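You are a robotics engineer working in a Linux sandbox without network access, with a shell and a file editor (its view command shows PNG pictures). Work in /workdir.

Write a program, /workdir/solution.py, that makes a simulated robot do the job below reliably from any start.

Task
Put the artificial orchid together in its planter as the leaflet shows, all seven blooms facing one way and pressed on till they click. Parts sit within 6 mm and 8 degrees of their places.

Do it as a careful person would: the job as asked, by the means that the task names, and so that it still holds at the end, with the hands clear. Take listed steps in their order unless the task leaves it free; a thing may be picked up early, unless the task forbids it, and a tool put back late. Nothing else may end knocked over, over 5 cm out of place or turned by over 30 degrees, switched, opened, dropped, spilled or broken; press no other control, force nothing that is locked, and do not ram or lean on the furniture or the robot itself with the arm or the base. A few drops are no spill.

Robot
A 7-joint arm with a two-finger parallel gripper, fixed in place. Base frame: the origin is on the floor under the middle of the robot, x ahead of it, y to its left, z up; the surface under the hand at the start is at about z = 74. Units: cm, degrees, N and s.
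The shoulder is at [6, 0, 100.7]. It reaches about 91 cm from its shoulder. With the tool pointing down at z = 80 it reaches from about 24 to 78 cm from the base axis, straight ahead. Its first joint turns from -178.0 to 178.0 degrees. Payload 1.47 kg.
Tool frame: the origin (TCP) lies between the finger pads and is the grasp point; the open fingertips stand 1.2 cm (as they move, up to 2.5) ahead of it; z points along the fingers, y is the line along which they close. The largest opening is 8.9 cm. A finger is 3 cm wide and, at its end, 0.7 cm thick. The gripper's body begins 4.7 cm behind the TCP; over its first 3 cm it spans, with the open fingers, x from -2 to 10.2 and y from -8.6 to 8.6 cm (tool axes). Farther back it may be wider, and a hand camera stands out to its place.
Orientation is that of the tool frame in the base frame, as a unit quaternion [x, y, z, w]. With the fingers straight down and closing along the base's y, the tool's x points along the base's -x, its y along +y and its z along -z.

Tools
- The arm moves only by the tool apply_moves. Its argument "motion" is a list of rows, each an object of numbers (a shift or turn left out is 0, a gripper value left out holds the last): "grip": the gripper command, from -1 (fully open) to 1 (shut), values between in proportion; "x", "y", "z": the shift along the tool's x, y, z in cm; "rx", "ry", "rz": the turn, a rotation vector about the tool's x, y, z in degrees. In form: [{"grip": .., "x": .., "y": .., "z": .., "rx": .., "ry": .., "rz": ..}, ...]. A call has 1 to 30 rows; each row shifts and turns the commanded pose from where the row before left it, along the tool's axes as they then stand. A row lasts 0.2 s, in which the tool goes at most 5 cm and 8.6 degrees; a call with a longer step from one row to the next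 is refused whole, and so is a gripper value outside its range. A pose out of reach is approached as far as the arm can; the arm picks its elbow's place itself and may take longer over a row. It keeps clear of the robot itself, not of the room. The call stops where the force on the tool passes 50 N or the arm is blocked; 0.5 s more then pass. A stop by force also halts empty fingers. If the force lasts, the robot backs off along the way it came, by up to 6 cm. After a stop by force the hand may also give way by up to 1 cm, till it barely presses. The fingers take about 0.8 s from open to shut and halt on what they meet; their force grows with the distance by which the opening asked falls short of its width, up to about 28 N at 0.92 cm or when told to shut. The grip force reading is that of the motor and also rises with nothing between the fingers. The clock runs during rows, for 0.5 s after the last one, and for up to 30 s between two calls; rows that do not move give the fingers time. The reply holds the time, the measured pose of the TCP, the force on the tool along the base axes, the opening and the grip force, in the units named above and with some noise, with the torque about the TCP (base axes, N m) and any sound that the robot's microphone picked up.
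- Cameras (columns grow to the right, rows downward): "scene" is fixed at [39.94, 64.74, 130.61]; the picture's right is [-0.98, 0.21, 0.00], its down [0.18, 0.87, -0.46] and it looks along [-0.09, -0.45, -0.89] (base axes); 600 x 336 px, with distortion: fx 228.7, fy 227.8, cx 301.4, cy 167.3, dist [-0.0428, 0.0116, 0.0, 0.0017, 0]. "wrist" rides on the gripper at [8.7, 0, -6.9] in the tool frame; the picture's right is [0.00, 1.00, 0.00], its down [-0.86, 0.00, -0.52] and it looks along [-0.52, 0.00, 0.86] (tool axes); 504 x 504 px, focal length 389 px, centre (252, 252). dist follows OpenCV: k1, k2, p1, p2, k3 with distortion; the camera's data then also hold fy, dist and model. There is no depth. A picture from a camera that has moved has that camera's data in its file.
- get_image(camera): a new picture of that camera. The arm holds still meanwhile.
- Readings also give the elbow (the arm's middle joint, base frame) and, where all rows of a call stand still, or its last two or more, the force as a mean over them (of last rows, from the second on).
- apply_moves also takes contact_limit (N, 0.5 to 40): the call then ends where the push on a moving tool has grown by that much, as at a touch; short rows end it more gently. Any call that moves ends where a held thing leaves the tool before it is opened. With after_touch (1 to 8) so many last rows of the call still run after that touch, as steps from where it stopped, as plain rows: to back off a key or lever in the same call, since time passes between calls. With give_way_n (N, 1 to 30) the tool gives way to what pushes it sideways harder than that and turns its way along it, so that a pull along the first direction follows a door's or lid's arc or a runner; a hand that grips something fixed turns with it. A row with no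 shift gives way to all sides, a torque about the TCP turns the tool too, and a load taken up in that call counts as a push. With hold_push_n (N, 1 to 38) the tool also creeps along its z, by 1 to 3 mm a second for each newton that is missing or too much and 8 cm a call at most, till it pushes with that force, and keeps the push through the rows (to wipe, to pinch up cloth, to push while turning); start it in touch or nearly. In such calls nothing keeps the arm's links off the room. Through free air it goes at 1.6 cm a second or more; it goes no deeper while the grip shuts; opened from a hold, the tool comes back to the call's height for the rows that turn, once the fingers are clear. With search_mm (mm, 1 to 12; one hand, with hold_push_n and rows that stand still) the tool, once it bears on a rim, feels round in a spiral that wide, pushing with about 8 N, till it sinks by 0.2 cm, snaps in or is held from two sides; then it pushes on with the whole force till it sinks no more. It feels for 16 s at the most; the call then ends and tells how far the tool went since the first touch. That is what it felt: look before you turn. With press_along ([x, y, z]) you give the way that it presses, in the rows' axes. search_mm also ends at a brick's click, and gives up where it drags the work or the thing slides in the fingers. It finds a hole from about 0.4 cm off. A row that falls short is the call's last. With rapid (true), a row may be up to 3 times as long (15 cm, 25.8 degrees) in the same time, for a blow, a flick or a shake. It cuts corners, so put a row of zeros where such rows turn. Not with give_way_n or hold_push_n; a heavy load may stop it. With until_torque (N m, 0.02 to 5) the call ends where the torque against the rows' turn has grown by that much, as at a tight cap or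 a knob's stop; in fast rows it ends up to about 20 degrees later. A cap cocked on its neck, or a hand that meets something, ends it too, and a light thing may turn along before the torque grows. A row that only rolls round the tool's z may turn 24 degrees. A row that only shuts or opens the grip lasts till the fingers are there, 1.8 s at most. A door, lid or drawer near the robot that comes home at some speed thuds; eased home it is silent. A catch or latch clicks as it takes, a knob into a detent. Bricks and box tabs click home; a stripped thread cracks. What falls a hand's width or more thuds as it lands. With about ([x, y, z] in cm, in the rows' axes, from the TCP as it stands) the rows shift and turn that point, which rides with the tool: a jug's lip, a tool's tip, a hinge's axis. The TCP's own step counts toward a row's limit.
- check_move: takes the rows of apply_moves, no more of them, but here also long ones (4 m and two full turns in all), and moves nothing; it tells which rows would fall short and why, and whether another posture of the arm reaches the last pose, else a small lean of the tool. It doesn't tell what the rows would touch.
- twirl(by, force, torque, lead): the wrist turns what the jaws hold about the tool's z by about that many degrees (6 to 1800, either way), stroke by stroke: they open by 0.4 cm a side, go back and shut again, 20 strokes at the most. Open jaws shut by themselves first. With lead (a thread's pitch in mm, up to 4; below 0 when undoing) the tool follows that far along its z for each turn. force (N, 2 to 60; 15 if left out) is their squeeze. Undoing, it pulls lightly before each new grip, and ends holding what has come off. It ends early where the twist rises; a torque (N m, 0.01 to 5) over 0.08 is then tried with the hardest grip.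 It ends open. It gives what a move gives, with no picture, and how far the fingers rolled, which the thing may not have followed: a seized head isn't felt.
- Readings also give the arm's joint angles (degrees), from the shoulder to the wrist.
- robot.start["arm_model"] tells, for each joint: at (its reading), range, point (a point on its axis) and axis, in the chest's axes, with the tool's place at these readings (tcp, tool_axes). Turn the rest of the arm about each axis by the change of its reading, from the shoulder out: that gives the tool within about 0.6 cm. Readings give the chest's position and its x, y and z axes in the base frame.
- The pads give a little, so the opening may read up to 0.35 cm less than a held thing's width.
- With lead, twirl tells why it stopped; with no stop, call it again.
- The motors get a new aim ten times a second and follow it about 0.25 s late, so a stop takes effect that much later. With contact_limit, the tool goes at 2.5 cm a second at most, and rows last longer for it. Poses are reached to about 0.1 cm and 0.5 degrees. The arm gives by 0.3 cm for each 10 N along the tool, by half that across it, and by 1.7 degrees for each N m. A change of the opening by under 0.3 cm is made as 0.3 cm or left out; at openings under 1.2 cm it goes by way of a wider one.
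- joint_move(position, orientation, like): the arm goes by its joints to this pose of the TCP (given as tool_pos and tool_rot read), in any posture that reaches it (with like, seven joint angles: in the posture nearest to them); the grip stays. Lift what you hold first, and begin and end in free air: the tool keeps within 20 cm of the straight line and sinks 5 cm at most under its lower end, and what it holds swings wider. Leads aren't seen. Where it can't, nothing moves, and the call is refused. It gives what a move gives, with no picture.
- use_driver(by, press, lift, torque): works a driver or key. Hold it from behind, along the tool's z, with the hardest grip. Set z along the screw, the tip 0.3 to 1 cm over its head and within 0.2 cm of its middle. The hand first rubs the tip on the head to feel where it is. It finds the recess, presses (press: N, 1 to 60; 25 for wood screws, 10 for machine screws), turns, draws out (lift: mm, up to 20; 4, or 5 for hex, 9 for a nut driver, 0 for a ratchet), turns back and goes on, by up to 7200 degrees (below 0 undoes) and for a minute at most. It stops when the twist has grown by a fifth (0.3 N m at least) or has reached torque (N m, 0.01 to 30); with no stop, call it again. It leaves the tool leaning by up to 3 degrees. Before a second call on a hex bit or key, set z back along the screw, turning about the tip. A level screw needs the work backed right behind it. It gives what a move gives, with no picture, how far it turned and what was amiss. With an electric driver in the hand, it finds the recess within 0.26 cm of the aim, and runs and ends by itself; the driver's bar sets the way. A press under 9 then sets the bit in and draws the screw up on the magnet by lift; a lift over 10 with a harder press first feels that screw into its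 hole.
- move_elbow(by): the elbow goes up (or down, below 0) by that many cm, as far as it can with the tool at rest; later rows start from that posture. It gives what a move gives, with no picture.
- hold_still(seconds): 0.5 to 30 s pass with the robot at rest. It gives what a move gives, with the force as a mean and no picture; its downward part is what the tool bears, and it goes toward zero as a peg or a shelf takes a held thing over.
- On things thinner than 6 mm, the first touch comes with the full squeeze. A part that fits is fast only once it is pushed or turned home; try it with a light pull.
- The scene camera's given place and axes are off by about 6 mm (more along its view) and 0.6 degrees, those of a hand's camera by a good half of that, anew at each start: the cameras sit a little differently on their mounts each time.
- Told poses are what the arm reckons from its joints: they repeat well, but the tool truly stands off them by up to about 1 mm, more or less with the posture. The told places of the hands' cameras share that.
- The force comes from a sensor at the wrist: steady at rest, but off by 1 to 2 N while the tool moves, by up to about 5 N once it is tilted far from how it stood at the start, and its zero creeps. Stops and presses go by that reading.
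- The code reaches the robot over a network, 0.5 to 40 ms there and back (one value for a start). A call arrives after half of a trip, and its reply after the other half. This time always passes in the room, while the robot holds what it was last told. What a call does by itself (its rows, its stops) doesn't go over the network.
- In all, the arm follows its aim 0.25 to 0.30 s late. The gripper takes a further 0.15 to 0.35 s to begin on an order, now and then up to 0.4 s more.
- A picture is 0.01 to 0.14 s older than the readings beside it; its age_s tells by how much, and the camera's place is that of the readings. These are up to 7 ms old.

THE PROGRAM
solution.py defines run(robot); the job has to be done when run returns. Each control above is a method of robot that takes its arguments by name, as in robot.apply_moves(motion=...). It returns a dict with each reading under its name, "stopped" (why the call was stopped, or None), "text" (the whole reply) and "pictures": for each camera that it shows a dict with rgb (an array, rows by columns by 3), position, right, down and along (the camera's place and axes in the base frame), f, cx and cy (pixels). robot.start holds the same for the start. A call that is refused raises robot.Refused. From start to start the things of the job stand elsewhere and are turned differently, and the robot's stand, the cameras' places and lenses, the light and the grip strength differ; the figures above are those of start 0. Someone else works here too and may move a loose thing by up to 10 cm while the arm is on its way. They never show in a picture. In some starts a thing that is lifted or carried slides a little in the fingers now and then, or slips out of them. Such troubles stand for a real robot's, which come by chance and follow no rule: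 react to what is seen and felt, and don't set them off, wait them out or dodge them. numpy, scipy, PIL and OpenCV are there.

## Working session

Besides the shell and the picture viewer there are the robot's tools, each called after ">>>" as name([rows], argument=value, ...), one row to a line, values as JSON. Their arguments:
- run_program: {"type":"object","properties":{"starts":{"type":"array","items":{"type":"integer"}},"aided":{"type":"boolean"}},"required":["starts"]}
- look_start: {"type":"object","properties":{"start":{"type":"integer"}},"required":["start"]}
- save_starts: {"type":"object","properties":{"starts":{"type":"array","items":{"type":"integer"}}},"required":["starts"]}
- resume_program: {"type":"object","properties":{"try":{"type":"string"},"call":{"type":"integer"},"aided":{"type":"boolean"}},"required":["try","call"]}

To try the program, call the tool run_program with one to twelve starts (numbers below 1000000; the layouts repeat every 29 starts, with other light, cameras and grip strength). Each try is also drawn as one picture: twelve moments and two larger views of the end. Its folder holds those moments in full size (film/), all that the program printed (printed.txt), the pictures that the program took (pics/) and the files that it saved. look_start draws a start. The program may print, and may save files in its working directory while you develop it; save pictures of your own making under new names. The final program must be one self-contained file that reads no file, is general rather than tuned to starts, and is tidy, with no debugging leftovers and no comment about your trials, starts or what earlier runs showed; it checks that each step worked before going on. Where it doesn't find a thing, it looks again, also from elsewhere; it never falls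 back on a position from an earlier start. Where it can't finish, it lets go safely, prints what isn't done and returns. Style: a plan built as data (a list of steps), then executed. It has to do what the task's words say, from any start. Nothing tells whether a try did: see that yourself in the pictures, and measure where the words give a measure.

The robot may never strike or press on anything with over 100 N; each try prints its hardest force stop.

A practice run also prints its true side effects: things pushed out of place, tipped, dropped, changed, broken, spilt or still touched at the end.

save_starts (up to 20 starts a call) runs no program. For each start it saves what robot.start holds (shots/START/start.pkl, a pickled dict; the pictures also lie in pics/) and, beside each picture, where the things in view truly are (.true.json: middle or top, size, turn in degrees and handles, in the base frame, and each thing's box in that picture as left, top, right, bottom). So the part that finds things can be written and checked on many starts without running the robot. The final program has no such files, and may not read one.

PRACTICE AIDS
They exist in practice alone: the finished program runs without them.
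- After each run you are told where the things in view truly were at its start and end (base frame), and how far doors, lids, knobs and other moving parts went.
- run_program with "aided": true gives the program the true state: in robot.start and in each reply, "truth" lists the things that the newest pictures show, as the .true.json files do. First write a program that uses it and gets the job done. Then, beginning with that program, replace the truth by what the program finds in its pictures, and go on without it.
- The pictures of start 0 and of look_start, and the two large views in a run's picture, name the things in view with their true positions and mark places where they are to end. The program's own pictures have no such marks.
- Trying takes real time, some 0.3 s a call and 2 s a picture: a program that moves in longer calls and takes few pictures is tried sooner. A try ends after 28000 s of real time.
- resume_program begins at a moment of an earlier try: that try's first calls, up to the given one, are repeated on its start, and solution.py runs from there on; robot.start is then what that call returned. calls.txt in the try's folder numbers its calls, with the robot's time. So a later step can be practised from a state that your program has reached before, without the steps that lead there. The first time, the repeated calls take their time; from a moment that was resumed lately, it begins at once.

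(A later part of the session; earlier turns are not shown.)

```bash
cd /workdir && cat prog/e_*.py
```

```text
# ---------------------------------------------------------------- pictures
MOUNT = frame((-0.517, 0, 0.856), (-0.856, 0, -0.517), (8.68, 0, -6.93))


class Camera:
    """The hand camera's place on the tool and its colour balance, both found anew in each run."""

    def __init__(self):
        self.mount, self.gain = MOUNT, np.ones(3, np.float32)

    def balance(self, views):
        """Makes the table top, the darkest of the common colours, a grey of 70."""
        pixels = np.concatenate([cv2.blur(v.raw, (7, 7))[::6, ::6][~v.fingers[::6, ::6]] for v in views])
        logs = np.log(pixels + 1)
        tone = np.c_[logs[:, 1] / 3, logs[:, [0, 2]] - logs[:, 1:2]]
        tried = tone[::80]
        crowd = cKDTree(tone).query_ball_point(tried, 0.06, return_length=True)
        dark = tried[:, 0] < tried[crowd > 0.35 * crowd.max(), 0].min() + 0.1
        table = length(tone - tried[(crowd * dark).argmax()]) < 0.1
        self.gain = (70 / np.median(pixels[table], 0)).astype(np.float32)


def ramp(value, low, high):
    return np.clip((value - low) / (high - low), 0, 1)


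def sample(image, pixels):
    """The image's values at any array of pixels; zero outside."""
    flat = pixels.reshape(-1, 2).astype(np.float32)
    rows = np.concatenate([flat, np.zeros((256 - len(flat) % 256, 2), np.float32)]).reshape(-1, 256, 2)
    values = cv2.remap(image, rows, None, cv2.INTER_LINEAR).reshape((-1,) + image.shape[2:])
    return values[:len(flat)].reshape(pixels.shape[:-1] + image.shape[2:])


class View:
    """A picture of the hand camera, with the tool's pose and the hand's opening as they were."""

    def __init__(self, camera, picture, tool_place, width):
        self.camera, self.raw, self.load = camera, picture['rgb'].astype(np.float32), []
        self.focal, self.centre = picture['f'], np.array([picture['cx'], picture['cy']]) - 0.5
        self.size = np.array(self.raw.shape[1::-1])
        self.tool = pose((frame(picture['along'], picture['down'], 0) @ inverse(MOUNT))[:3, :3], tool_place)
        self.hand = Thing('hand', self.tool, finger_boxes(width))

    @property
    def T(self):
        return self.tool @ self.camera.mount

    def project(self, points):
        T = self.T
        local = (points - T[:3, 3]) @ T[:3, :3]
        return self.focal * local[..., :2] / np.maximum(local[..., 2:], 0.5) + self.centre

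    def scale(self, point):
        """Pixels to a cm at that point."""
        return self.focal / max(3, np.dot(point - self.T[:3, 3], self.T[:3, 2]))

    def covers(self, pixels, margin=0):
        return ((pixels > margin) & (pixels < self.size - 1 - margin)).all(-1)

    def shows(self, thing):
        pixels = self.project(apply(thing.T, thing.shape.hull))
        ahead = (apply(thing.T, thing.shape.hull) - self.T[:3, 3]) @ self.T[:3, 2] > 1
        return ahead.any() and (pixels[ahead].max(0) > 0).all() and (pixels[ahead].min(0) < self.size).all()

    def silhouette(self, T, pieces, zoom=1):
        mask = np.zeros(self.size[::-1] * zoom, np.uint8)
        corners = (self.project(apply(T, np.concatenate(pieces))) + 0.5) * zoom - 0.5
        corners = np.round(np.clip(corners, -9000, 9000) * 16).astype(np.int32)
        for piece in np.split(corners, np.cumsum([len(piece) for piece in pieces[:-1]], dtype=int)):
            cv2.fillConvexPoly(mask, cv2.convexHull(piece), 1, cv2.LINE_8, 4)
        return mask

    def shadow(self, things, grow=0):
        """The pixels that the things cover."""
        mask = np.zeros(self.size[::-1], np.uint8)
        for thing in things:
            if self.shows(thing):
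                mask |= self.silhouette(thing.T, thing.shape.pieces)
        return cv2.dilate(mask, np.ones((2 * grow + 1,) * 2, np.uint8)) > 0

    def depths(self, things):
        """For each pixel, about how far the nearest of the things is."""
        depths = np.full(self.size[::-1], 999, np.float32)
        pieces = [apply(thing.T, piece) for thing in things if self.shows(thing) for piece in thing.shape.pieces]
        away = [length(piece.mean(0) - self.T[:3, 3]) for piece in pieces]
        for i in np.argsort(away)[::-1]:
            corners = np.clip(self.project(pieces[i]), -9000, 9000).round().astype(np.int32)
            cv2.fillConvexPoly(depths, cv2.convexHull(corners), float(away[i]))
        return cv2.erode(depths, np.ones((7, 7), np.uint8))

    def fingers(self):
        """The pixels that the hand and its load cover."""
        return self.shadow([self.hand] + self.load, 6)

    def image(self):
        return self.raw * self.camera.gain

    def colours(self):
        """How surely each pixel has each of the colours that matter."""
        r, g, b = cv2.split(cv2.GaussianBlur(self.image, (0, 0), 0.7))
        total = r + g + b + 30
        plain = 1 - ramp((np.maximum(np.maximum(r, g), b) - np.minimum(np.minimum(r, g), b)) / total, 0.06, 0.09)
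        return {'green': ramp(np.minimum(2 * g - r - b, 3 * (g - r)) / total, 0.04, 0.10),
                'pink': ramp((np.minimum(r, b) - g) / total, 0.01, 0.05),
                'wood': ramp((r - b) / total, 0.06, 0.09) * ramp(r - g, 0, 8) * ramp(g - b, 0, 8),
                'white': ramp(g, 115, 145) * plain,
                'table': ramp(g, 35, 45) * (1 - ramp(g, 95, 110)) * plain}


# ---------------------------------------------------------------- fitting shapes to edges
def outline(view, T, pieces):
    """Points on the outline of the pieces, in their own frame, with their outward directions in the picture."""
    corners = np.concatenate(pieces)
    pixels = view.project(apply(T, corners)).astype(np.float32)
    starts = np.cumsum([0] + [len(piece) for piece in pieces])
    rings = [a + cv2.convexHull(pixels[a:b], returnPoints=False)[:, 0] for a, b in zip(starts, starts[1:])]
    i, j = np.concatenate(rings), np.concatenate([np.roll(ring, -1) for ring in rings])
    shown = view.covers(pixels[i], -150) & view.covers(pixels[j], -150)
    i, j = i[shown], j[shown]
    sides = pixels[j] - pixels[i]
    run = np.r_[0, np.cumsum(length(sides))]
    at = np.arange(1, run[-1], max(2.0, 0.15 * view.scale(apply(T, corners.mean(0)))))
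    k = np.searchsorted(run, at) - 1
    part = ((at - run[k]) / (run[k + 1] - run[k]))[:, None]
    normals = unit(sides[k, ::-1] * (1, -1))
    beyond = (pixels[i[k]] + part * sides[k])[:, None] + normals[:, None] * np.array([[1.1], [2.5]])
    free = sample(view.silhouette(T, pieces, 2), np.round(2 * beyond + 0.5)).max(1) == 0
    return (corners[i[k]] * (1 - part) + corners[j[k]] * part)[free], normals[free]


def nearest_edges(view, pixels, normals, reach, colour):
    """The offset along each normal to the likeliest edge, and how clear that is. With no colour, light must end."""
    steps = np.arange(-round(reach) - 3, round(reach) + 3.1, 0.5)
    probes = pixels[:, None] + normals[:, None] * steps[:, None]
    slope = 2 * ndimage.gaussian_filter1d(sample(view.image, probes), 1.4, axis=1, order=1, mode='nearest')
    slope = length(slope) if colour else np.maximum(0, -slope[..., 0])
    inner = slope[:, 6:-6]
    clear = (inner >= slope[:, 5:-7]) & (inner >= slope[:, 7:-5])
    clear = clear * inner / (inner + 6) * (1 - 0.3 * np.abs(steps[6:-6]) / reach)
    if colour:
        sure = sample(view.colours[colour], probes)
        clear *= np.maximum(sure[:, 2:-10], sure[:, 4:-8]) * (1 - 0.45 * np.minimum(sure[:, 10:-2], sure[:, 11:-1]))
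    rows, best = np.arange(len(pixels)), clear.argmax(1)
    before, peak, after = (slope[rows, best + k] for k in (5, 6, 7))
    between_steps = np.clip((before - after) / (2 * (before - 2 * peak + after) - 1e-6), -1, 1)
    return steps[best + 6] + 0.5 * between_steps, clear[rows, best]


class Sight:
    """What one view shows of one thing, given the other things that may hide it or blend with it."""

    def __init__(self, view, thing, others):
        self.view, self.thing, others = view, thing, others + view.load
        self.screens = [view.hand] + [t for t in others if isinstance(t.shape, Block) and t.kind != 'room']
        self.depths = view.depths([t for t in others if isinstance(t.shape, Part)])

    def visible(self, points, margin):
        eye, pixels = self.view.T[:3, 3], self.view.project(points)
        ok = self.view.covers(pixels, margin) & ((points - eye) @ self.view.T[:3, 2] > 3)
        ok &= sample(self.depths, pixels.round()) > length(points - eye) + 0.7
        for screen in self.screens:
            ok &= ~screen.shape.crosses(screen.local(eye), screen.local(points))
        return ok

    def expected(self, T):
        """For each colour, the points of the thing at pose T that should show as edges, and their normals."""
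        view, shape = self.view, self.thing.shape
        if isinstance(shape, Block):
            marks = self.thing.marks
            marks = marks[~shape.crosses(apply(inverse(T), view.T[:3, 3]), marks[:, 0])]
            at, along, dark = np.moveaxis(view.project(apply(T, marks)), 1, 0)
            normals = unit((along - at)[:, ::-1] * (1, -1))
            yield None, marks[:, 0], normals * np.sign(dots(normals, dark - at))[:, None]
            return
        depth = {colour: length(apply(T, spots.mean(0)) - view.T[:3, 3]) for colour, spots in shape.spots.items()}
        nearer = []
        for colour in sorted(depth, key=depth.get):
            points, normals = outline(view, T, shape.coloured[colour])
            if nearer and len(points):
                free = sample(view.silhouette(T, nearer), view.project(apply(T, points))) == 0
                points, normals = points[free], normals[free]
            yield colour, points, normals
            nearer = nearer + shape.coloured[colour]

    def match(self, T, reach):
        """Finds edges within reach (cm) of the expected ones. Tells how many were expected."""
        self.scale = self.view.scale(apply(T, self.thing.shape.middle))
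        reach = np.clip(reach * self.scale, 2, 30)
        found, count = [np.zeros((0, 7))], 0
        for colour, points, normals in self.expected(T):
            if not len(points):
                continue
            pixels = self.view.project(apply(T, points))
            ok = self.visible(apply(T, points), 5)
            if ok.any():
                off, clear = nearest_edges(self.view, pixels[ok], normals[ok], reach, colour)
                found.append(np.c_[points[ok], normals[ok], pixels[ok] + off[:, None] * normals[ok]][clear > 0.25])
                count += ok.sum()
        self.points, self.normals, self.edges = np.split(np.concatenate(found), [3, 5], axis=1)
        self.reach = reach
        return count

    def misses(self, T):
        return dots(self.view.project(apply(T, self.points)) - self.edges, self.normals)

    def equations(self, T, pivot, margin=0):
        """Weighted misses, and their slopes: for a nudge about the pivot, the margin and a nudge of the camera."""
        C, world = self.view.T, apply(T, self.points)
        local = (world - C[:3, 3]) @ C[:3, :3]
        pull = np.c_[self.normals, -dots(self.normals, local[:, :2]) / local[:, 2]] * self.view.focal / local[:, 2:]
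        push, lever = pull @ C[:3, :3].T @ pivot[:3, :3], (world - pivot[:3, 3]) @ pivot[:3, :3]
        miss = self.misses(T) + margin
        weight = 0.5 / np.sqrt(1 + (miss / max(0.6, self.reach / 4)) ** 2)
        slopes = np.c_[push, np.radians(np.cross(lever, push)), np.ones(len(miss)), -pull, -np.radians(np.cross(local, pull))]
        return miss * weight, slopes * weight[:, None]


FREE = (3, 3, 3, 30, 30, 30)
LEVEL = (0.5, 0.5, 0.08, 0.25, 0.25, 2)
LYING = (1, 1, 0.2, 5, 5, 10)
SEATED = (0.2, 0.2, 0.1, 2, 2, 4)


def fit(thing, views, others, spread=FREE, reaches=(1.0, 0.6, 0.3, 0.15, 0.1), pivot=None, prior=None):
    """The pose near thing.T that suits the edges best, the share of edges that agree, and their number.

    spread tells how far the thing may shift and turn from the prior pose, along and about the pivot's axes.
    """
    pivot = shift(thing.middle) if pivot is None else pivot
    others = [other for other in others if other is not thing]
    sights = [Sight(view, thing, others) for view in views if view.shows(thing)]
    held = inverse(pivot) @ (thing.T if prior is None else prior)
    T, v, count = thing.T, np.r_[offset(pivot, thing.T @ inverse(held)), 0], 0
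    stiff = 1 / np.r_[spread, 0.4] ** 2  # the seventh unknown is a margin, in pixels, by which all edges stand out
    for reach in reaches if sights else ():
        count = sum(sight.match(T, reach) for sight in sights)
        trust = min(1, 80 / (count + 1))
        for _ in range(4):
            miss, slopes = map(np.concatenate, zip(*(sight.equations(T, pivot @ shift(v[:3]), v[6]) for sight in sights)))
            J = slopes[:, :7]
            v = v - np.linalg.solve(trust * J.T @ J + np.diag(stiff), trust * J.T @ miss + stiff * v)
            T = pivot @ nudge(v) @ held
    agree = sum((np.abs(sight.misses(T)) < max(1.2, 0.08 * sight.scale)).sum() for sight in sights)
    return rigid(T), agree / max(count, 1), count


def calibrate(camera, things, views, others):
    """Finds the camera's mount together with the poses of some level blocks."""
    sights = [[Sight(view, thing, [t for t in others if t is not thing]) for view in views if view.shows(thing)]
              for thing in things]
    stiff = 1 / np.r_[np.tile((3, 3, 0.005, 0.02, 0.02, 30), len(things)), 0.5, 0.5, 0.5, 0.5, 0.5, 0.5] ** 2
    starts = [thing.nominal for thing in things]
    v = np.concatenate([offset(T, thing.T) for T, thing in zip(starts, things)] + [offset(MOUNT, camera.mount)])
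    for reach in (1.0, 0.6, 0.3, 0.2, 0.1, 0.1):
        for thing, group in zip(things, sights):
            for sight in group:
                sight.match(thing.T, min(reach, 0.25) if thing.kind == 'moss' else reach)
        for _ in range(3):
            A, b = np.diag(stiff), stiff * v
            for k, (thing, group) in enumerate(zip(things, sights)):
                miss, J = map(np.concatenate, zip(*(sight.equations(thing.T, thing.T) for sight in group)))
                J, columns = np.delete(J, 6, 1), np.r_[6 * k:6 * k + 6, -6:0]
                A[np.ix_(columns, columns)] += J.T @ J
                b[columns] += J.T @ miss
            v = v - np.linalg.solve(A, b)
            camera.mount = MOUNT @ nudge(v[-6:])
            for k, thing in enumerate(things):
                thing.T = starts[k] @ nudge(v[6 * k:6 * k + 6])


# ---------------------------------------------------------------- finding things
class Chart:
    """The table seen from above, put together from views, in cells of half a cm."""
    CELL = 0.5
    XS, YS = np.arange(-30, 115, CELL), np.arange(-100, 115, CELL)

    def __init__(self, views):
        self.views = views

    def layer(self, colour, z):
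        """The mean of that colour in the plane at height z, and how many views see each cell."""
        points = np.stack(np.broadcast_arrays(self.XS, self.YS[:, None], z), -1)
        total, seen = np.zeros((2,) + points.shape[:2], np.float32)
        for view in self.views:
            pixels, free = view.project(points), (~view.fingers).astype(np.float32)
            total += sample(view.colours[colour] * free, pixels)
            seen += sample(free, pixels)
        return total / np.maximum(seen, 0.01), seen

    def peaks(self, colour, z, boxes, yaws, count):
        """The level poses at which the colour best suits a pattern of boxes (x from, x to, half y, weight)."""
        layer, seen = self.layer(colour, z)
        layer = np.where(seen > 0.5, layer, 0.3).astype(np.float32)
        radius = max(math.hypot(max(-box[0], box[1]), box[2]) for box in boxes)
        x, y = np.meshgrid(*[np.arange(-int(radius / self.CELL), int(radius / self.CELL) + 1) * self.CELL] * 2)
        best, best_yaw = np.full(layer.shape, -9.0), np.zeros(layer.shape)
        for yaw in yaws:
            u, v = x * cos(yaw) + y * sin(yaw), y * cos(yaw) - x * sin(yaw)
            pattern, taken = np.zeros(x.shape, np.float32), np.zeros(x.shape, bool)
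            for low, high, half, weight in boxes:
                box = (u >= low) & (u <= high) & (np.abs(v) <= half) & ~taken
                pattern[box], taken = weight / box.sum(), taken | box
            score = cv2.filter2D(layer, -1, pattern)
            best_yaw[score > best] = yaw
            best = np.maximum(best, score)
        rows, columns = np.nonzero((best == ndimage.maximum_filter(best, 7)) & (best > 0.25))
        order = np.argsort(-best[rows, columns])[:count]
        return [(best[i, j], upright(self.XS[j], self.YS[i], z, best_yaw[i, j]))
                for i, j in zip(rows[order], columns[order])]


def patch(half_x, half_y):
    """The pattern of a rectangle of one colour with none of it round about."""
    return [(-half_x + 1.2, half_x - 1.2, half_y - 1.2, 0.3), (-half_x, half_x, half_y, 0.7),
            (-half_x - 1.5, half_x + 1.5, half_y + 1.5, -1)]


PATTERNS = {
    'planter': ('white', [(-8.6, 8.6, 2.9, 0), (-10, 10, 4.4, 1), (-12, 12, 6.4, -1)]),
    'leaflet': ('white', [(0, 3, 21, 1), (0, 3, 24, -0.5), (-3, 0, 24, -0.7)]),
    'moss': ('green', patch(8.5, 2.8)),
    'leaf rack': ('wood', patch(13.5, 4.5)),
    'bloom rack': ('wood', patch(13, 5.4)),
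    'spike rack': ('wood', patch(12, 4.5)),
}


def find_block(kind, views, others):
    """The likeliest block of that kind as it stands on the table, with a score, or None."""
    colour, boxes = PATTERNS[kind]
    yaws = range(0, 360, 4) if kind == 'leaflet' else range(0, 180, 4)
    tries = {'moss': [shift(x, y, 0) for x, y in grid([0, -0.6, 0.6], [0, -0.6, 0.6])],
             'leaf rack': [np.eye(4), turn(Z, 180)]}.get(kind, [np.eye(4)])
    reaches = (0.4, 0.3, 0.15) if kind == 'moss' else (2, 1, 0.5, 0.3)
    best = None
    for match, T in Chart(views).peaks(colour, TABLE + HEIGHTS[kind], boxes, yaws, 4):
        if any(other.distance(T[None, :3, 3] - Z)[0] < 0 for other in others if other.kind in PATTERNS):
            continue
        for change in tries:
            thing = Thing(kind, T @ change)
            thing.T, agree, count = fit(thing, views, others, (3, 3, 0.3, 0.5, 0.5, 30), reaches, shift(thing.place))
            thing.score = agree * count / (count + 15) + match
            if count > 40 and thing.score > (best.score if best else 0.85):
                best = thing
            if agree > 0.9:
                break
    return best


def find_racked(rack, views, others, flips):
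    """The parts that stand in a rack. The rack is turned by whichever of the flips suits them best."""
    ways = []
    for flip in flips:
        parts = []
        for kind, local in RACKS[rack.kind]:
            part = Thing(kind, rack.T @ turn(Z, flip) @ local @ turn(Y, 2))
            if all(length(part.place - other.place) > 1.5 for other in others if other.base is rack):
                part.T, agree, count = fit(part, views, others, SEATED, (0.6, 0.3, 0.2), part.T)
                part.score, part.seat = agree * count / (count + 15), Seat(rack, local)
                parts.append(part)
        parts = [part for part in parts if part.score > {'leaf rack': 0.7, 'spike rack': 0.5}.get(rack.kind, 0.15)]
        ways.append((flip, parts))
    flip, parts = max(ways, key=lambda way: sum(part.score ** 2 for part in way[1]))
    rack.T = rack.T @ turn(Z, flip)
    return parts


class Field:
    """For the cells round a spot: how far they lie, as the views see them, from pixels of a colour."""
    CELL = 0.4

    def __init__(self, views, colour, low, high, others):
        self.low = low
        axes = [np.arange(a, b, self.CELL) for a, b in zip(low, high)]
        points = np.stack(np.meshgrid(*axes, indexing='ij'), -1).astype(np.float32)
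        flat = points.reshape(-1, 3)
        blocks = [t for t in others if isinstance(t.shape, Block) and t.distance(flat[::97]).min() < 12]
        total, seen = np.full(len(flat), 0.1), np.full(len(flat), 0.25)
        for view in views:
            pixels = view.project(flat)
            if not view.covers(pixels[::97]).any():
                continue
            blind = view.fingers | view.shadow([t for t in others if t.kind == 'moss' or isinstance(t.shape, Part)], 2)
            gap = cv2.distanceTransform(((view.colours[colour] < 0.5) | blind).astype(np.uint8), cv2.DIST_L2, 3)
            gap, free = sample(np.dstack([gap, ~blind]).astype(np.float32), pixels).T
            gap = np.sqrt(np.minimum(gap / view.scale((low + high) / 2), 2))
            for block in blocks:
                if block.kind != 'room':
                    behind = np.flatnonzero(sample(view.shadow([block]).astype(np.uint8), pixels) * free * gap)
                    free[behind[block.shape.crosses(block.local(view.T[:3, 3]), block.local(flat[behind]))]] = 0
            total, seen = total + gap * free, seen + free
        self.cost = np.pad((total / seen).reshape(points.shape[:3]), 1, constant_values=1.5)

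    def at(self, points):
        cells = np.clip(((points - self.low) / self.CELL + 1.5).astype(int), 0, np.array(self.cost.shape) - 1)
        return self.cost[cells[..., 0], cells[..., 1], cells[..., 2]]


def likely_poses(shape, fields, spot, up):
    """Two poses of a part near the spot, with about that side up, at which its points have the right colours."""
    random = np.random.default_rng(0)
    corners = spread_out(shape.hull, 12) - shape.middle

    def cost(R, middles):
        hover = np.abs(middles[:, 2] + (R[:, 2] @ corners.T).min(1) - TABLE)
        return 0.01 * hover + 0.5 * np.maximum(0, 0.55 - R[:, 2] @ up) + sum(
            fields[colour].at((spots - shape.middle) @ R.transpose(0, 2, 1) + middles[:, None]).mean(1)
            for colour, spots in shape.spots.items())
    R = Rotation.random(36000, random).as_matrix()
    R = R[R[:, 2] @ up > 0.55]
    middles = spot + random.uniform(-1, 1, (len(R), 3)) * (6, 6, 0)
    middles[:, 2] = TABLE - (R[:, 2] @ corners.T).min(1) + random.exponential(1, len(R))
    costs = cost(R, middles)
    for keep, size in zip(np.geomspace(400, 40, 30).astype(int), np.geomspace(1.2, 0.12, 30)):
        best = np.argsort(costs)[:keep]
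        R, middles, costs = R[best], middles[best], costs[best]
        for _ in range(4):
            tried_R = Rotation.from_rotvec(random.normal(0, 0.2 * size, (keep, 3))).as_matrix() @ R
            tried_middles = middles + random.normal(0, 0.7 * size, (keep, 3))
            tried = cost(tried_R, tried_middles)
            better = tried < costs
            R[better], middles[better], costs[better] = tried_R[better], tried_middles[better], tried[better]
    poses = [pose(R[i], middles[i] - R[i] @ shape.middle) for i in np.argsort(costs)]
    return poses[:1] + [T for T in poses if apart(T, poses[0])[1] > 25][:1]


def stray_spots(views, colour, others):
    """Places on the table where the views show that colour though no known thing lies there, largest first."""
    points = []
    for view in views:
        known = view.shadow([t for t in others if t.kind == 'moss' or isinstance(t.shape, Part)], 4)
        known |= view.fingers | view.shadow([t for t in others if t.kind == 'leaflet'], 2)
        rows, columns = np.nonzero(((view.colours[colour] > 0.7) & ~known)[::2, ::2])
        rays = np.c_[(2 * np.c_[columns, rows] - view.centre) / view.focal, np.ones(len(rows))] @ view.T[:3, :3].T
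        rays = rays[rays[:, 2] < -0.3]
        points.append(thin_out(view.T[:3, 3] + rays * (TABLE + 2 - view.T[2, 3]) / rays[:, 2:], 0.5))
    points = np.concatenate(points)
    points, spots = points[length(points[:, :2]) < 100], []
    while len(points):
        crowd = cKDTree(points).query_ball_point(points, 6, return_length=True)
        if crowd.max() < 12:
            break
        spots.append(points[length(points - points[crowd.argmax()]) < 6].mean(0))
        points = points[length(points - spots[-1]) > 8]
    return spots


def find_part(kinds, views, others, spot):
    """The part of one of those kinds that lies loose near the spot, or None."""
    size = max(length(SHAPES[kind].hull - SHAPES[kind].middle).max() for kind in kinds)
    low = np.r_[spot[:2] - size - 6, TABLE - 0.3]
    high = np.r_[spot[:2] + size + 6, TABLE + 14]
    fields = {colour: Field(views, colour, low, high, others) for colour in SHAPES[kinds[0]].spots}
    found = [Thing(kind, T) for kind in kinds for up in (X, Y, Z, -X, -Y, -Z)
             for T in likely_poses(SHAPES[kind], fields, spot, up)]
    found = ranked(found, views, others, (0.8, 0.4))[:4]
    best = ranked(found + look_alikes(found[0]), views, others, (0.8, 0.5, 0.3, 0.2))[0]
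    return best if best.score > 0.55 else None


def look_alikes(part):
    """The part turned by half turns about its main axes."""
    middle, axes = shift(part.shape.middle), np.linalg.eigh(np.cov(part.shape.skin.T))[1]
    return [part.at(part.T @ middle @ turn(axis, 180) @ inverse(middle)) for axis in axes.T]


def ranked(guesses, views, others, reaches):
    """The guesses at a loose part, fitted to the views, the best first."""
    for guess in guesses:
        guess.T, agree, count = fit(guess, views, others, reaches=reaches)
        guess.score = agree * count / (count + 15)
    return sorted(guesses, key=lambda guess: -guess.score)
```

```bash
cd /workdir && cat prog/f_*.py prog/g_*.py
```

```text
# ---------------------------------------------------------------- moving the robot
class Arm:
    """Moves the robot and keeps its last reading."""

    def __init__(self, robot):
        self.robot, self.reading, self.grip = robot, robot.start, -1.0

    @property
    def tool(self):
        return pose(Rotation.from_quat(self.reading['tool_rot']).as_matrix(), self.reading['tool_pos'])

    @property
    def joints(self):
        return np.array(self.reading['joint angles'], float)

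    @property
    def width(self):
        return self.reading['gripper_width']

    @property
    def force(self):
        return np.array(self.reading['force'], float)

    def call(self, control, **arguments):
        """Runs one control and tells why it stopped early, if it did."""
        self.reading = getattr(self.robot, control)(**arguments)
        return self.reading['stopped']

    def move(self, *goals, step=4.0, rest=1, **options):
        """Takes the tool through the poses in straight lines."""
        rows, here = [], self.tool
        for goal in goals:
            distance, twist = apart(here, goal)
            for T in between(here, goal, max(1, math.ceil(distance / step), math.ceil(twist / min(8, 8 * step)))):
                rows.append(dict(zip(('x', 'y', 'z', 'rx', 'ry', 'rz'), offset(here, T).tolist()), grip=self.grip))
                here = T
        rows += [{'grip': self.grip}] * rest
        for first in range(0, len(rows), 30):
            if self.call('apply_moves', motion=rows[first:first + 30], **options):
                break
        return self.reading['stopped']

    def set_hand(self, width):
        self.grip = float(np.clip(1 - 2 * width / OPEN, -1, 1))
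        self.call('apply_moves', motion=[{'grip': self.grip}])

    def swing(self, goal):
        """Goes to a posture by the joints, in short stages. Tells whether the arm kept to them."""
        start, done = self.joints, 0
        stage = 1 / math.ceil(np.abs(goal - start).max() / 45 + 1e-6)
        while done < 0.999:
            for share in (1, 1.4, 0.6, 1.8, 0.3):
                ahead = min(1, done + share * stage)
                q = start + ahead * (goal - start)
                T = tool_at(q)
                with contextlib.suppress(self.robot.Refused):
                    self.call('joint_move', position=T[:3, 3].tolist(), like=q.tolist(),
                              orientation=Rotation.from_matrix(T[:3, :3]).as_quat().tolist())
                    break
            else:
                return False
            if self.reading['stopped'] or np.abs(self.joints - q).max() > 15:
                return False
            done = ahead
        return True


# ---------------------------------------------------------------- keeping track of the things
STOCK = {'long leaf': 2, 'short leaf': 2, 'short spike': 1, 'tall spike': 1, 'bloom': 7}
COLOURS = {'leaf': 'green', 'spike': 'green', 'bloom': 'pink'}
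SWEEP = ([(52, azimuth, 130, 55) for azimuth in (-48, -16, 16, 48, 80)]  # the eye's radius, azimuth and height; the
         + [(75, azimuth, 124, 67) for azimuth in (64, 32, 0, -32)])     # radius at which it looks at the table
UNKNOWN = Block((shift(75, 0, 88), (50, 120, 14)), (shift(0, 80, 88), (40, 50, 14)))
IN_HAND = (0.3, 0.1, 0.3, 4, 10, 4)
SLIPS = ([turn(Y, a) for a in (0, 10, -10, 20, -20, 32, -32)] + [shift(0.8 * way) for way in (Z, X, -X, -Z)]
         + [turn(axis, a) for axis in (X, Z) for a in (10, -10)])
ASIDE = sorted(grid(*[np.arange(-1.6, 1.7, 0.8)] * 2), key=length)[1:]


def polar(radius, azimuth, z):
    return np.array([radius * cos(azimuth), radius * sin(azimuth), z])


class Bench:
    """What is known of the things on the table, with the looks and moves that keep it true."""

    def __init__(self, robot):
        self.arm, self.camera = Arm(robot), Camera()
        self.things = [Thing('room', np.eye(4))]
        self.carried = None  # the transfer whose part is in the hand
        self.ground = None  # an area that is known to be table
        self.sweeps, self.calibrated = 0, False

    @property
    def held(self):
        return self.carried and self.carried.part

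    def every(self, kind):
        return [thing for thing in self.things if thing.kind == kind]

    def the(self, kind):
        if not self.every(kind):
            raise Trouble(f'the {kind} is not to be seen')
        return self.every(kind)[0]

    def besides(self, *left_out):
        """The things on the table, but for these."""
        return [thing for thing in self.things if thing not in left_out and thing is not self.held]

    def family(self, base):
        """A thing with all that sits on it."""
        return [base] + [thing for child in self.things if child.base is base for thing in self.family(child)]

    def relocate(self, thing, T):
        change = T @ inverse(thing.T)
        for member in self.family(thing.base if thing.kind == 'moss' and thing.base else thing):
            member.T = rigid(change @ member.T)

    def forget(self, thing):
        self.things = [other for other in self.things if other not in self.family(thing)]

    # ---- moving
    def space(self, extra=()):
        load = self.held and apply(inverse(self.carried.grasp), self.held.shape.skin)
        return Space(self.besides() + list(extra), self.arm.width, load)

    def go(self, tools, ways=(), margin=0.0, extra=()):
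        """Takes the tool to whichever of the poses is easiest to get to. Tells whether there was one."""
        space, tools, options = self.space(extra), np.array(tools), []
        for tool in tools[space.tool_room(tools) > margin] if margin else tools:
            options += zip(*space.stances(tool, self.arm.joints, ways, keep=3, step=12.0 if margin else 4.0))
        for gap, (goal, _) in itertools.product((3.5, 1.8), sorted(options, key=lambda option: option[1])[:4]):
            path = space.route(self.arm.joints, goal, gap)
            arrived = path and all(self.arm.swing(posture) for posture in path)
            self.check_grip()
            if arrived:
                return True
        return False

    def move(self, *tools, **options):
        stopped = self.arm.move(*tools, **options)
        self.check_grip()
        return stopped

    def check_grip(self):
        """Raises Trouble if the part has left the hand."""
        if self.held:
            self.held.T = self.arm.tool @ inverse(self.carried.grasp)
            if self.arm.width < 0.08:
                part, self.carried = self.held, None
                self.forget(part)
                raise Trouble(f'the {part.kind} slipped out of the hand')

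    # ---- looking
    def picture(self):
        self.arm.call('hold_still', seconds=0.5)
        self.check_grip()
        picture = self.arm.robot.get_image(camera='wrist')['pictures']['wrist']
        view = View(self.camera, picture, self.arm.reading['tool_pos'], self.arm.width)
        if self.held:
            self.held.T = view.tool @ inverse(self.carried.grasp)
            view.load = [Thing(self.held.kind, self.held.T)]
        return view

    def look(self, point, count=2, distance=22, unlike=()):
        """Close views of a point, from sides that differ from each other and from those of the given views."""
        if not self.held:
            self.arm.set_hand(OPEN)
        views = []
        screens = [thing for thing in self.things if isinstance(thing.shape, Block) and thing.distance(point[None]) > 1]
        for further, tilt in ((0, 25), (6, 25), (6, 45), (14, 25), (14, 45)):
            while len(views) < count:
                eyes = [point + (distance + further) * polar(sin(tilt), azimuth, cos(tilt)) for azimuth in range(0, 360, 30)]
                tools = [frame(point - eye, -Z, eye) @ turn(X, -6) @ inverse(MOUNT) for eye in eyes
                         if all(angle(eye - point, view.T[:3, 3] - point) > 28 for view in [*unlike, *views])
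                         and not any(t.shape.crosses(t.local(eye), t.local(point[None])) for t in screens)]
                if not tools or not self.go(tools, margin=3):
                    break
                views.append(self.picture())
        return views

    def track(self, thing, views, reaches=(0.6, 0.3, 0.15, 0.1), enough=0.5):
        """Corrects a thing's pose by the views. Tells whether they show it there; None if they can't."""
        others = self.besides(thing)
        spread = LEVEL if isinstance(thing.shape, Block) else SEATED if thing.seat else LYING
        pivot = shift(thing.middle) if spread is LYING else thing.nominal
        T, agree, count = fit(thing, views, others, spread, reaches, pivot, thing.nominal)
        for x, y in ASIDE if spread is LEVEL and count > 15 else ():
            if agree > 0.85:
                break
            moved = thing.nominal @ shift(x, y, 0)
            trial = fit(thing.at(moved), views, others, spread, reaches, moved)
            if trial[1] > max(0.8, agree + 0.12) and trial[2] > 30:
                T, agree, count = trial
        if count < 6:
            return None
        if agree < enough * (0.5 if thing.kind == 'bloom' else 1):
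            return False if count > 15 else None
        self.relocate(thing, T)
        return True

    def track_hold(self, view):
        """Finds how the part lies in the fingers now. Tells whether the view shows it."""
        part, view.load = self.held, []
        pivot = view.tool @ shift(0, 0, fingertip(self.arm.width) - 1)
        best_T, best, _ = fit(part, [view], self.besides(), (1e-3,) * 6, (0.1,), pivot)
        for change in SLIPS:
            trial = part.at(pivot @ change @ inverse(pivot) @ part.T)
            trial.T = fit(trial, [view], self.besides(), IN_HAND, (0.8, 0.5, 0.3), pivot)[0]
            T, agree, count = fit(trial, [view], self.besides(), IN_HAND, (0.3, 0.15, 0.1), pivot)
            score = agree * count / (count + 3) - 0.12 * apart(T, part.T)[0]
            if score > best:
                best_T, best = T, score
            if best > 0.75:
                break
        if best > 0.35:
            part.T, self.carried.grasp = best_T, rigid(inverse(best_T) @ view.tool)
        view.load = [Thing(part.kind, part.T)]
        return best > 0.35

    def examine(self, part):
        """Looks closely at a loose part. Unless it clearly lies as thought, other poses are tried too."""
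        views, others = self.look(part.middle), self.besides(part)
        best = ranked([part.at(part.T)], views, others, (1.0, 0.6, 0.3, 0.15))[0]
        if best.score < 0.88:
            views += self.look(part.middle, 2, unlike=views)
            guesses = [best, *look_alikes(best), find_part([part.kind], views, others, part.middle)]
            best = ranked(list(filter(None, guesses)), views, others, (0.6, 0.3, 0.15))[0]
        if best.score < 0.55:
            self.forget(part)
            raise Trouble(f'the {part.kind} is not where it was')
        part.T, part.examined = best.T, True

    # ---- finding everything
    def sweep(self):
        """Views of the whole table; each sweep takes them from slightly other places."""
        unknown = [] if self.calibrated else [Thing('unknown', np.eye(4), UNKNOWN)]
        if not self.held:
            self.arm.set_hand(OPEN)
        if not self.calibrated:
            self.move(raised(self.arm.tool, 117 - self.arm.tool[2, 3]), rest=0)
        aside, views = (0, 10, -10)[self.sweeps % 3], []
        for radius, azimuth, height, aim in SWEEP if self.arm.joints[0] < 16 else SWEEP[4::-1] + SWEEP[:4:-1]:
            eye, target = polar(radius, azimuth + aside, height), polar(aim, azimuth + aside, TABLE)
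            tools = [frame(target - eye, X, eye) @ turn(Z, roll) @ inverse(MOUNT) for roll in range(0, 360, 45)]
            if self.go(tools, margin=2, extra=unknown):
                views.append(self.picture())
        self.sweeps += 1
        if len(views) < 3:
            raise Trouble('the arm cannot get a view of the table')
        return views

    def survey(self):
        """Looks over the whole table, and finds what has moved or is missing."""
        views = self.sweep()
        if not self.calibrated:
            self.start_afresh(views)
        else:
            self.recheck(views)
        self.find_blocks(views)
        self.find_in_racks(views)
        if not self.calibrated:
            self.tune_camera(views)
        self.find_loose(views)
        for spot in self.hiding_places(views):
            if self.missing():
                near = self.look(spot, 2, 26)
                self.find_in_racks(views + near)
                self.find_loose(views + near, spot)
        if self.ground is None:
            self.ground = Delaunay(np.concatenate([apply(t.T, t.shape.hull)[:, :2] for t in self.things[1:] if not t.base]))

    def tune_camera(self, views):
        """Finds the camera's mount more closely, with near views of the moss."""
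        planter, moss = self.the('planter'), self.the('moss')
        near = self.look(moss.place)
        self.track(moss, near, enough=0.25)
        calibrate(self.camera, [planter, moss], views + near, self.things)
        if not self.track(moss, near, enough=0.7):
            raise Trouble('the moss is not where it was')
        self.calibrated = moss.examined = True

    def start_afresh(self, views):
        self.things = self.every('room')
        self.camera.balance(views)
        for kind in ('planter', 'moss'):
            self.things += filter(None, [find_block(kind, views, self.things)])
            self.the(kind)
            calibrate(self.camera, self.things[1:], views, self.things)

    def recheck(self, views):
        """Follows the blocks that have moved, and forgets the parts that are gone."""
        for thing in self.besides(self.the('room')):
            if isinstance(thing.shape, Block) and not thing.base and not self.track(thing, views):
                found = find_block(thing.kind, views, self.besides(*self.family(thing)))
                if found:
                    self.relocate(thing, min(found.T, found.T @ turn(Z, 180), key=lambda T: apart(T, thing.T)[1]))
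        for thing in self.besides():
            if thing.kind == 'moss' and thing.base:
                self.track(thing, views)
            if isinstance(thing.shape, Part) and (not thing.base or thing.failures):
                if self.track(thing, views, (0.6, 0.3, 0.2), 0.35 if thing.seat else 0.55) is False:
                    self.forget(thing)

    def find_blocks(self, views):
        while True:
            found = [find_block(kind, views, self.besides()) for kind in PATTERNS if not self.every(kind)]
            if not any(found):
                return
            self.things.append(max(filter(None, found), key=lambda block: block.score))

    def missing(self):
        return [kind for kind, count in STOCK.items() if len(self.every(kind)) < count]

    def find_in_racks(self, views):
        for rack in self.racks_of(self.missing()):
            flips = (0,) if rack.examined else (0, 180)
            for part in sorted(find_racked(rack, views, self.besides(), flips), key=lambda part: -part.score):
                if part.kind in self.missing():
                    self.things.append(part)
                    rack.examined = True

    def racks_of(self, kinds):
        return [thing for thing in self.things if any(kind in kinds for kind, _ in RACKS.get(thing.kind, ()))]

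    def find_loose(self, views, only_near=None):
        for sort, colour in COLOURS.items():
            tried = []
            while len(tried) < 4:
                kinds = [kind for kind in self.missing() if kind.endswith(sort)]
                spots = [spot for spot in stray_spots(views, colour, self.besides()) if kinds
                         and all(length(spot - other) > 3 for other in tried)
                         and (only_near is None or length(spot - only_near) < 12)]
                if not spots:
                    break
                part = find_part(kinds, views, self.besides(), spots[0])
                if part:
                    self.things.append(part)
                else:
                    tried.append(spots[0])

    def hiding_places(self, views):
        """The places that are worth a closer look for the missing parts."""
        colours = {COLOURS[kind.split()[-1]] for kind in self.missing()}
        return ([spot for colour in sorted(colours) for spot in stray_spots(views, colour, self.besides())[:3]]
                + [rack.place + 3 * Z for rack in self.racks_of(self.missing())])
```

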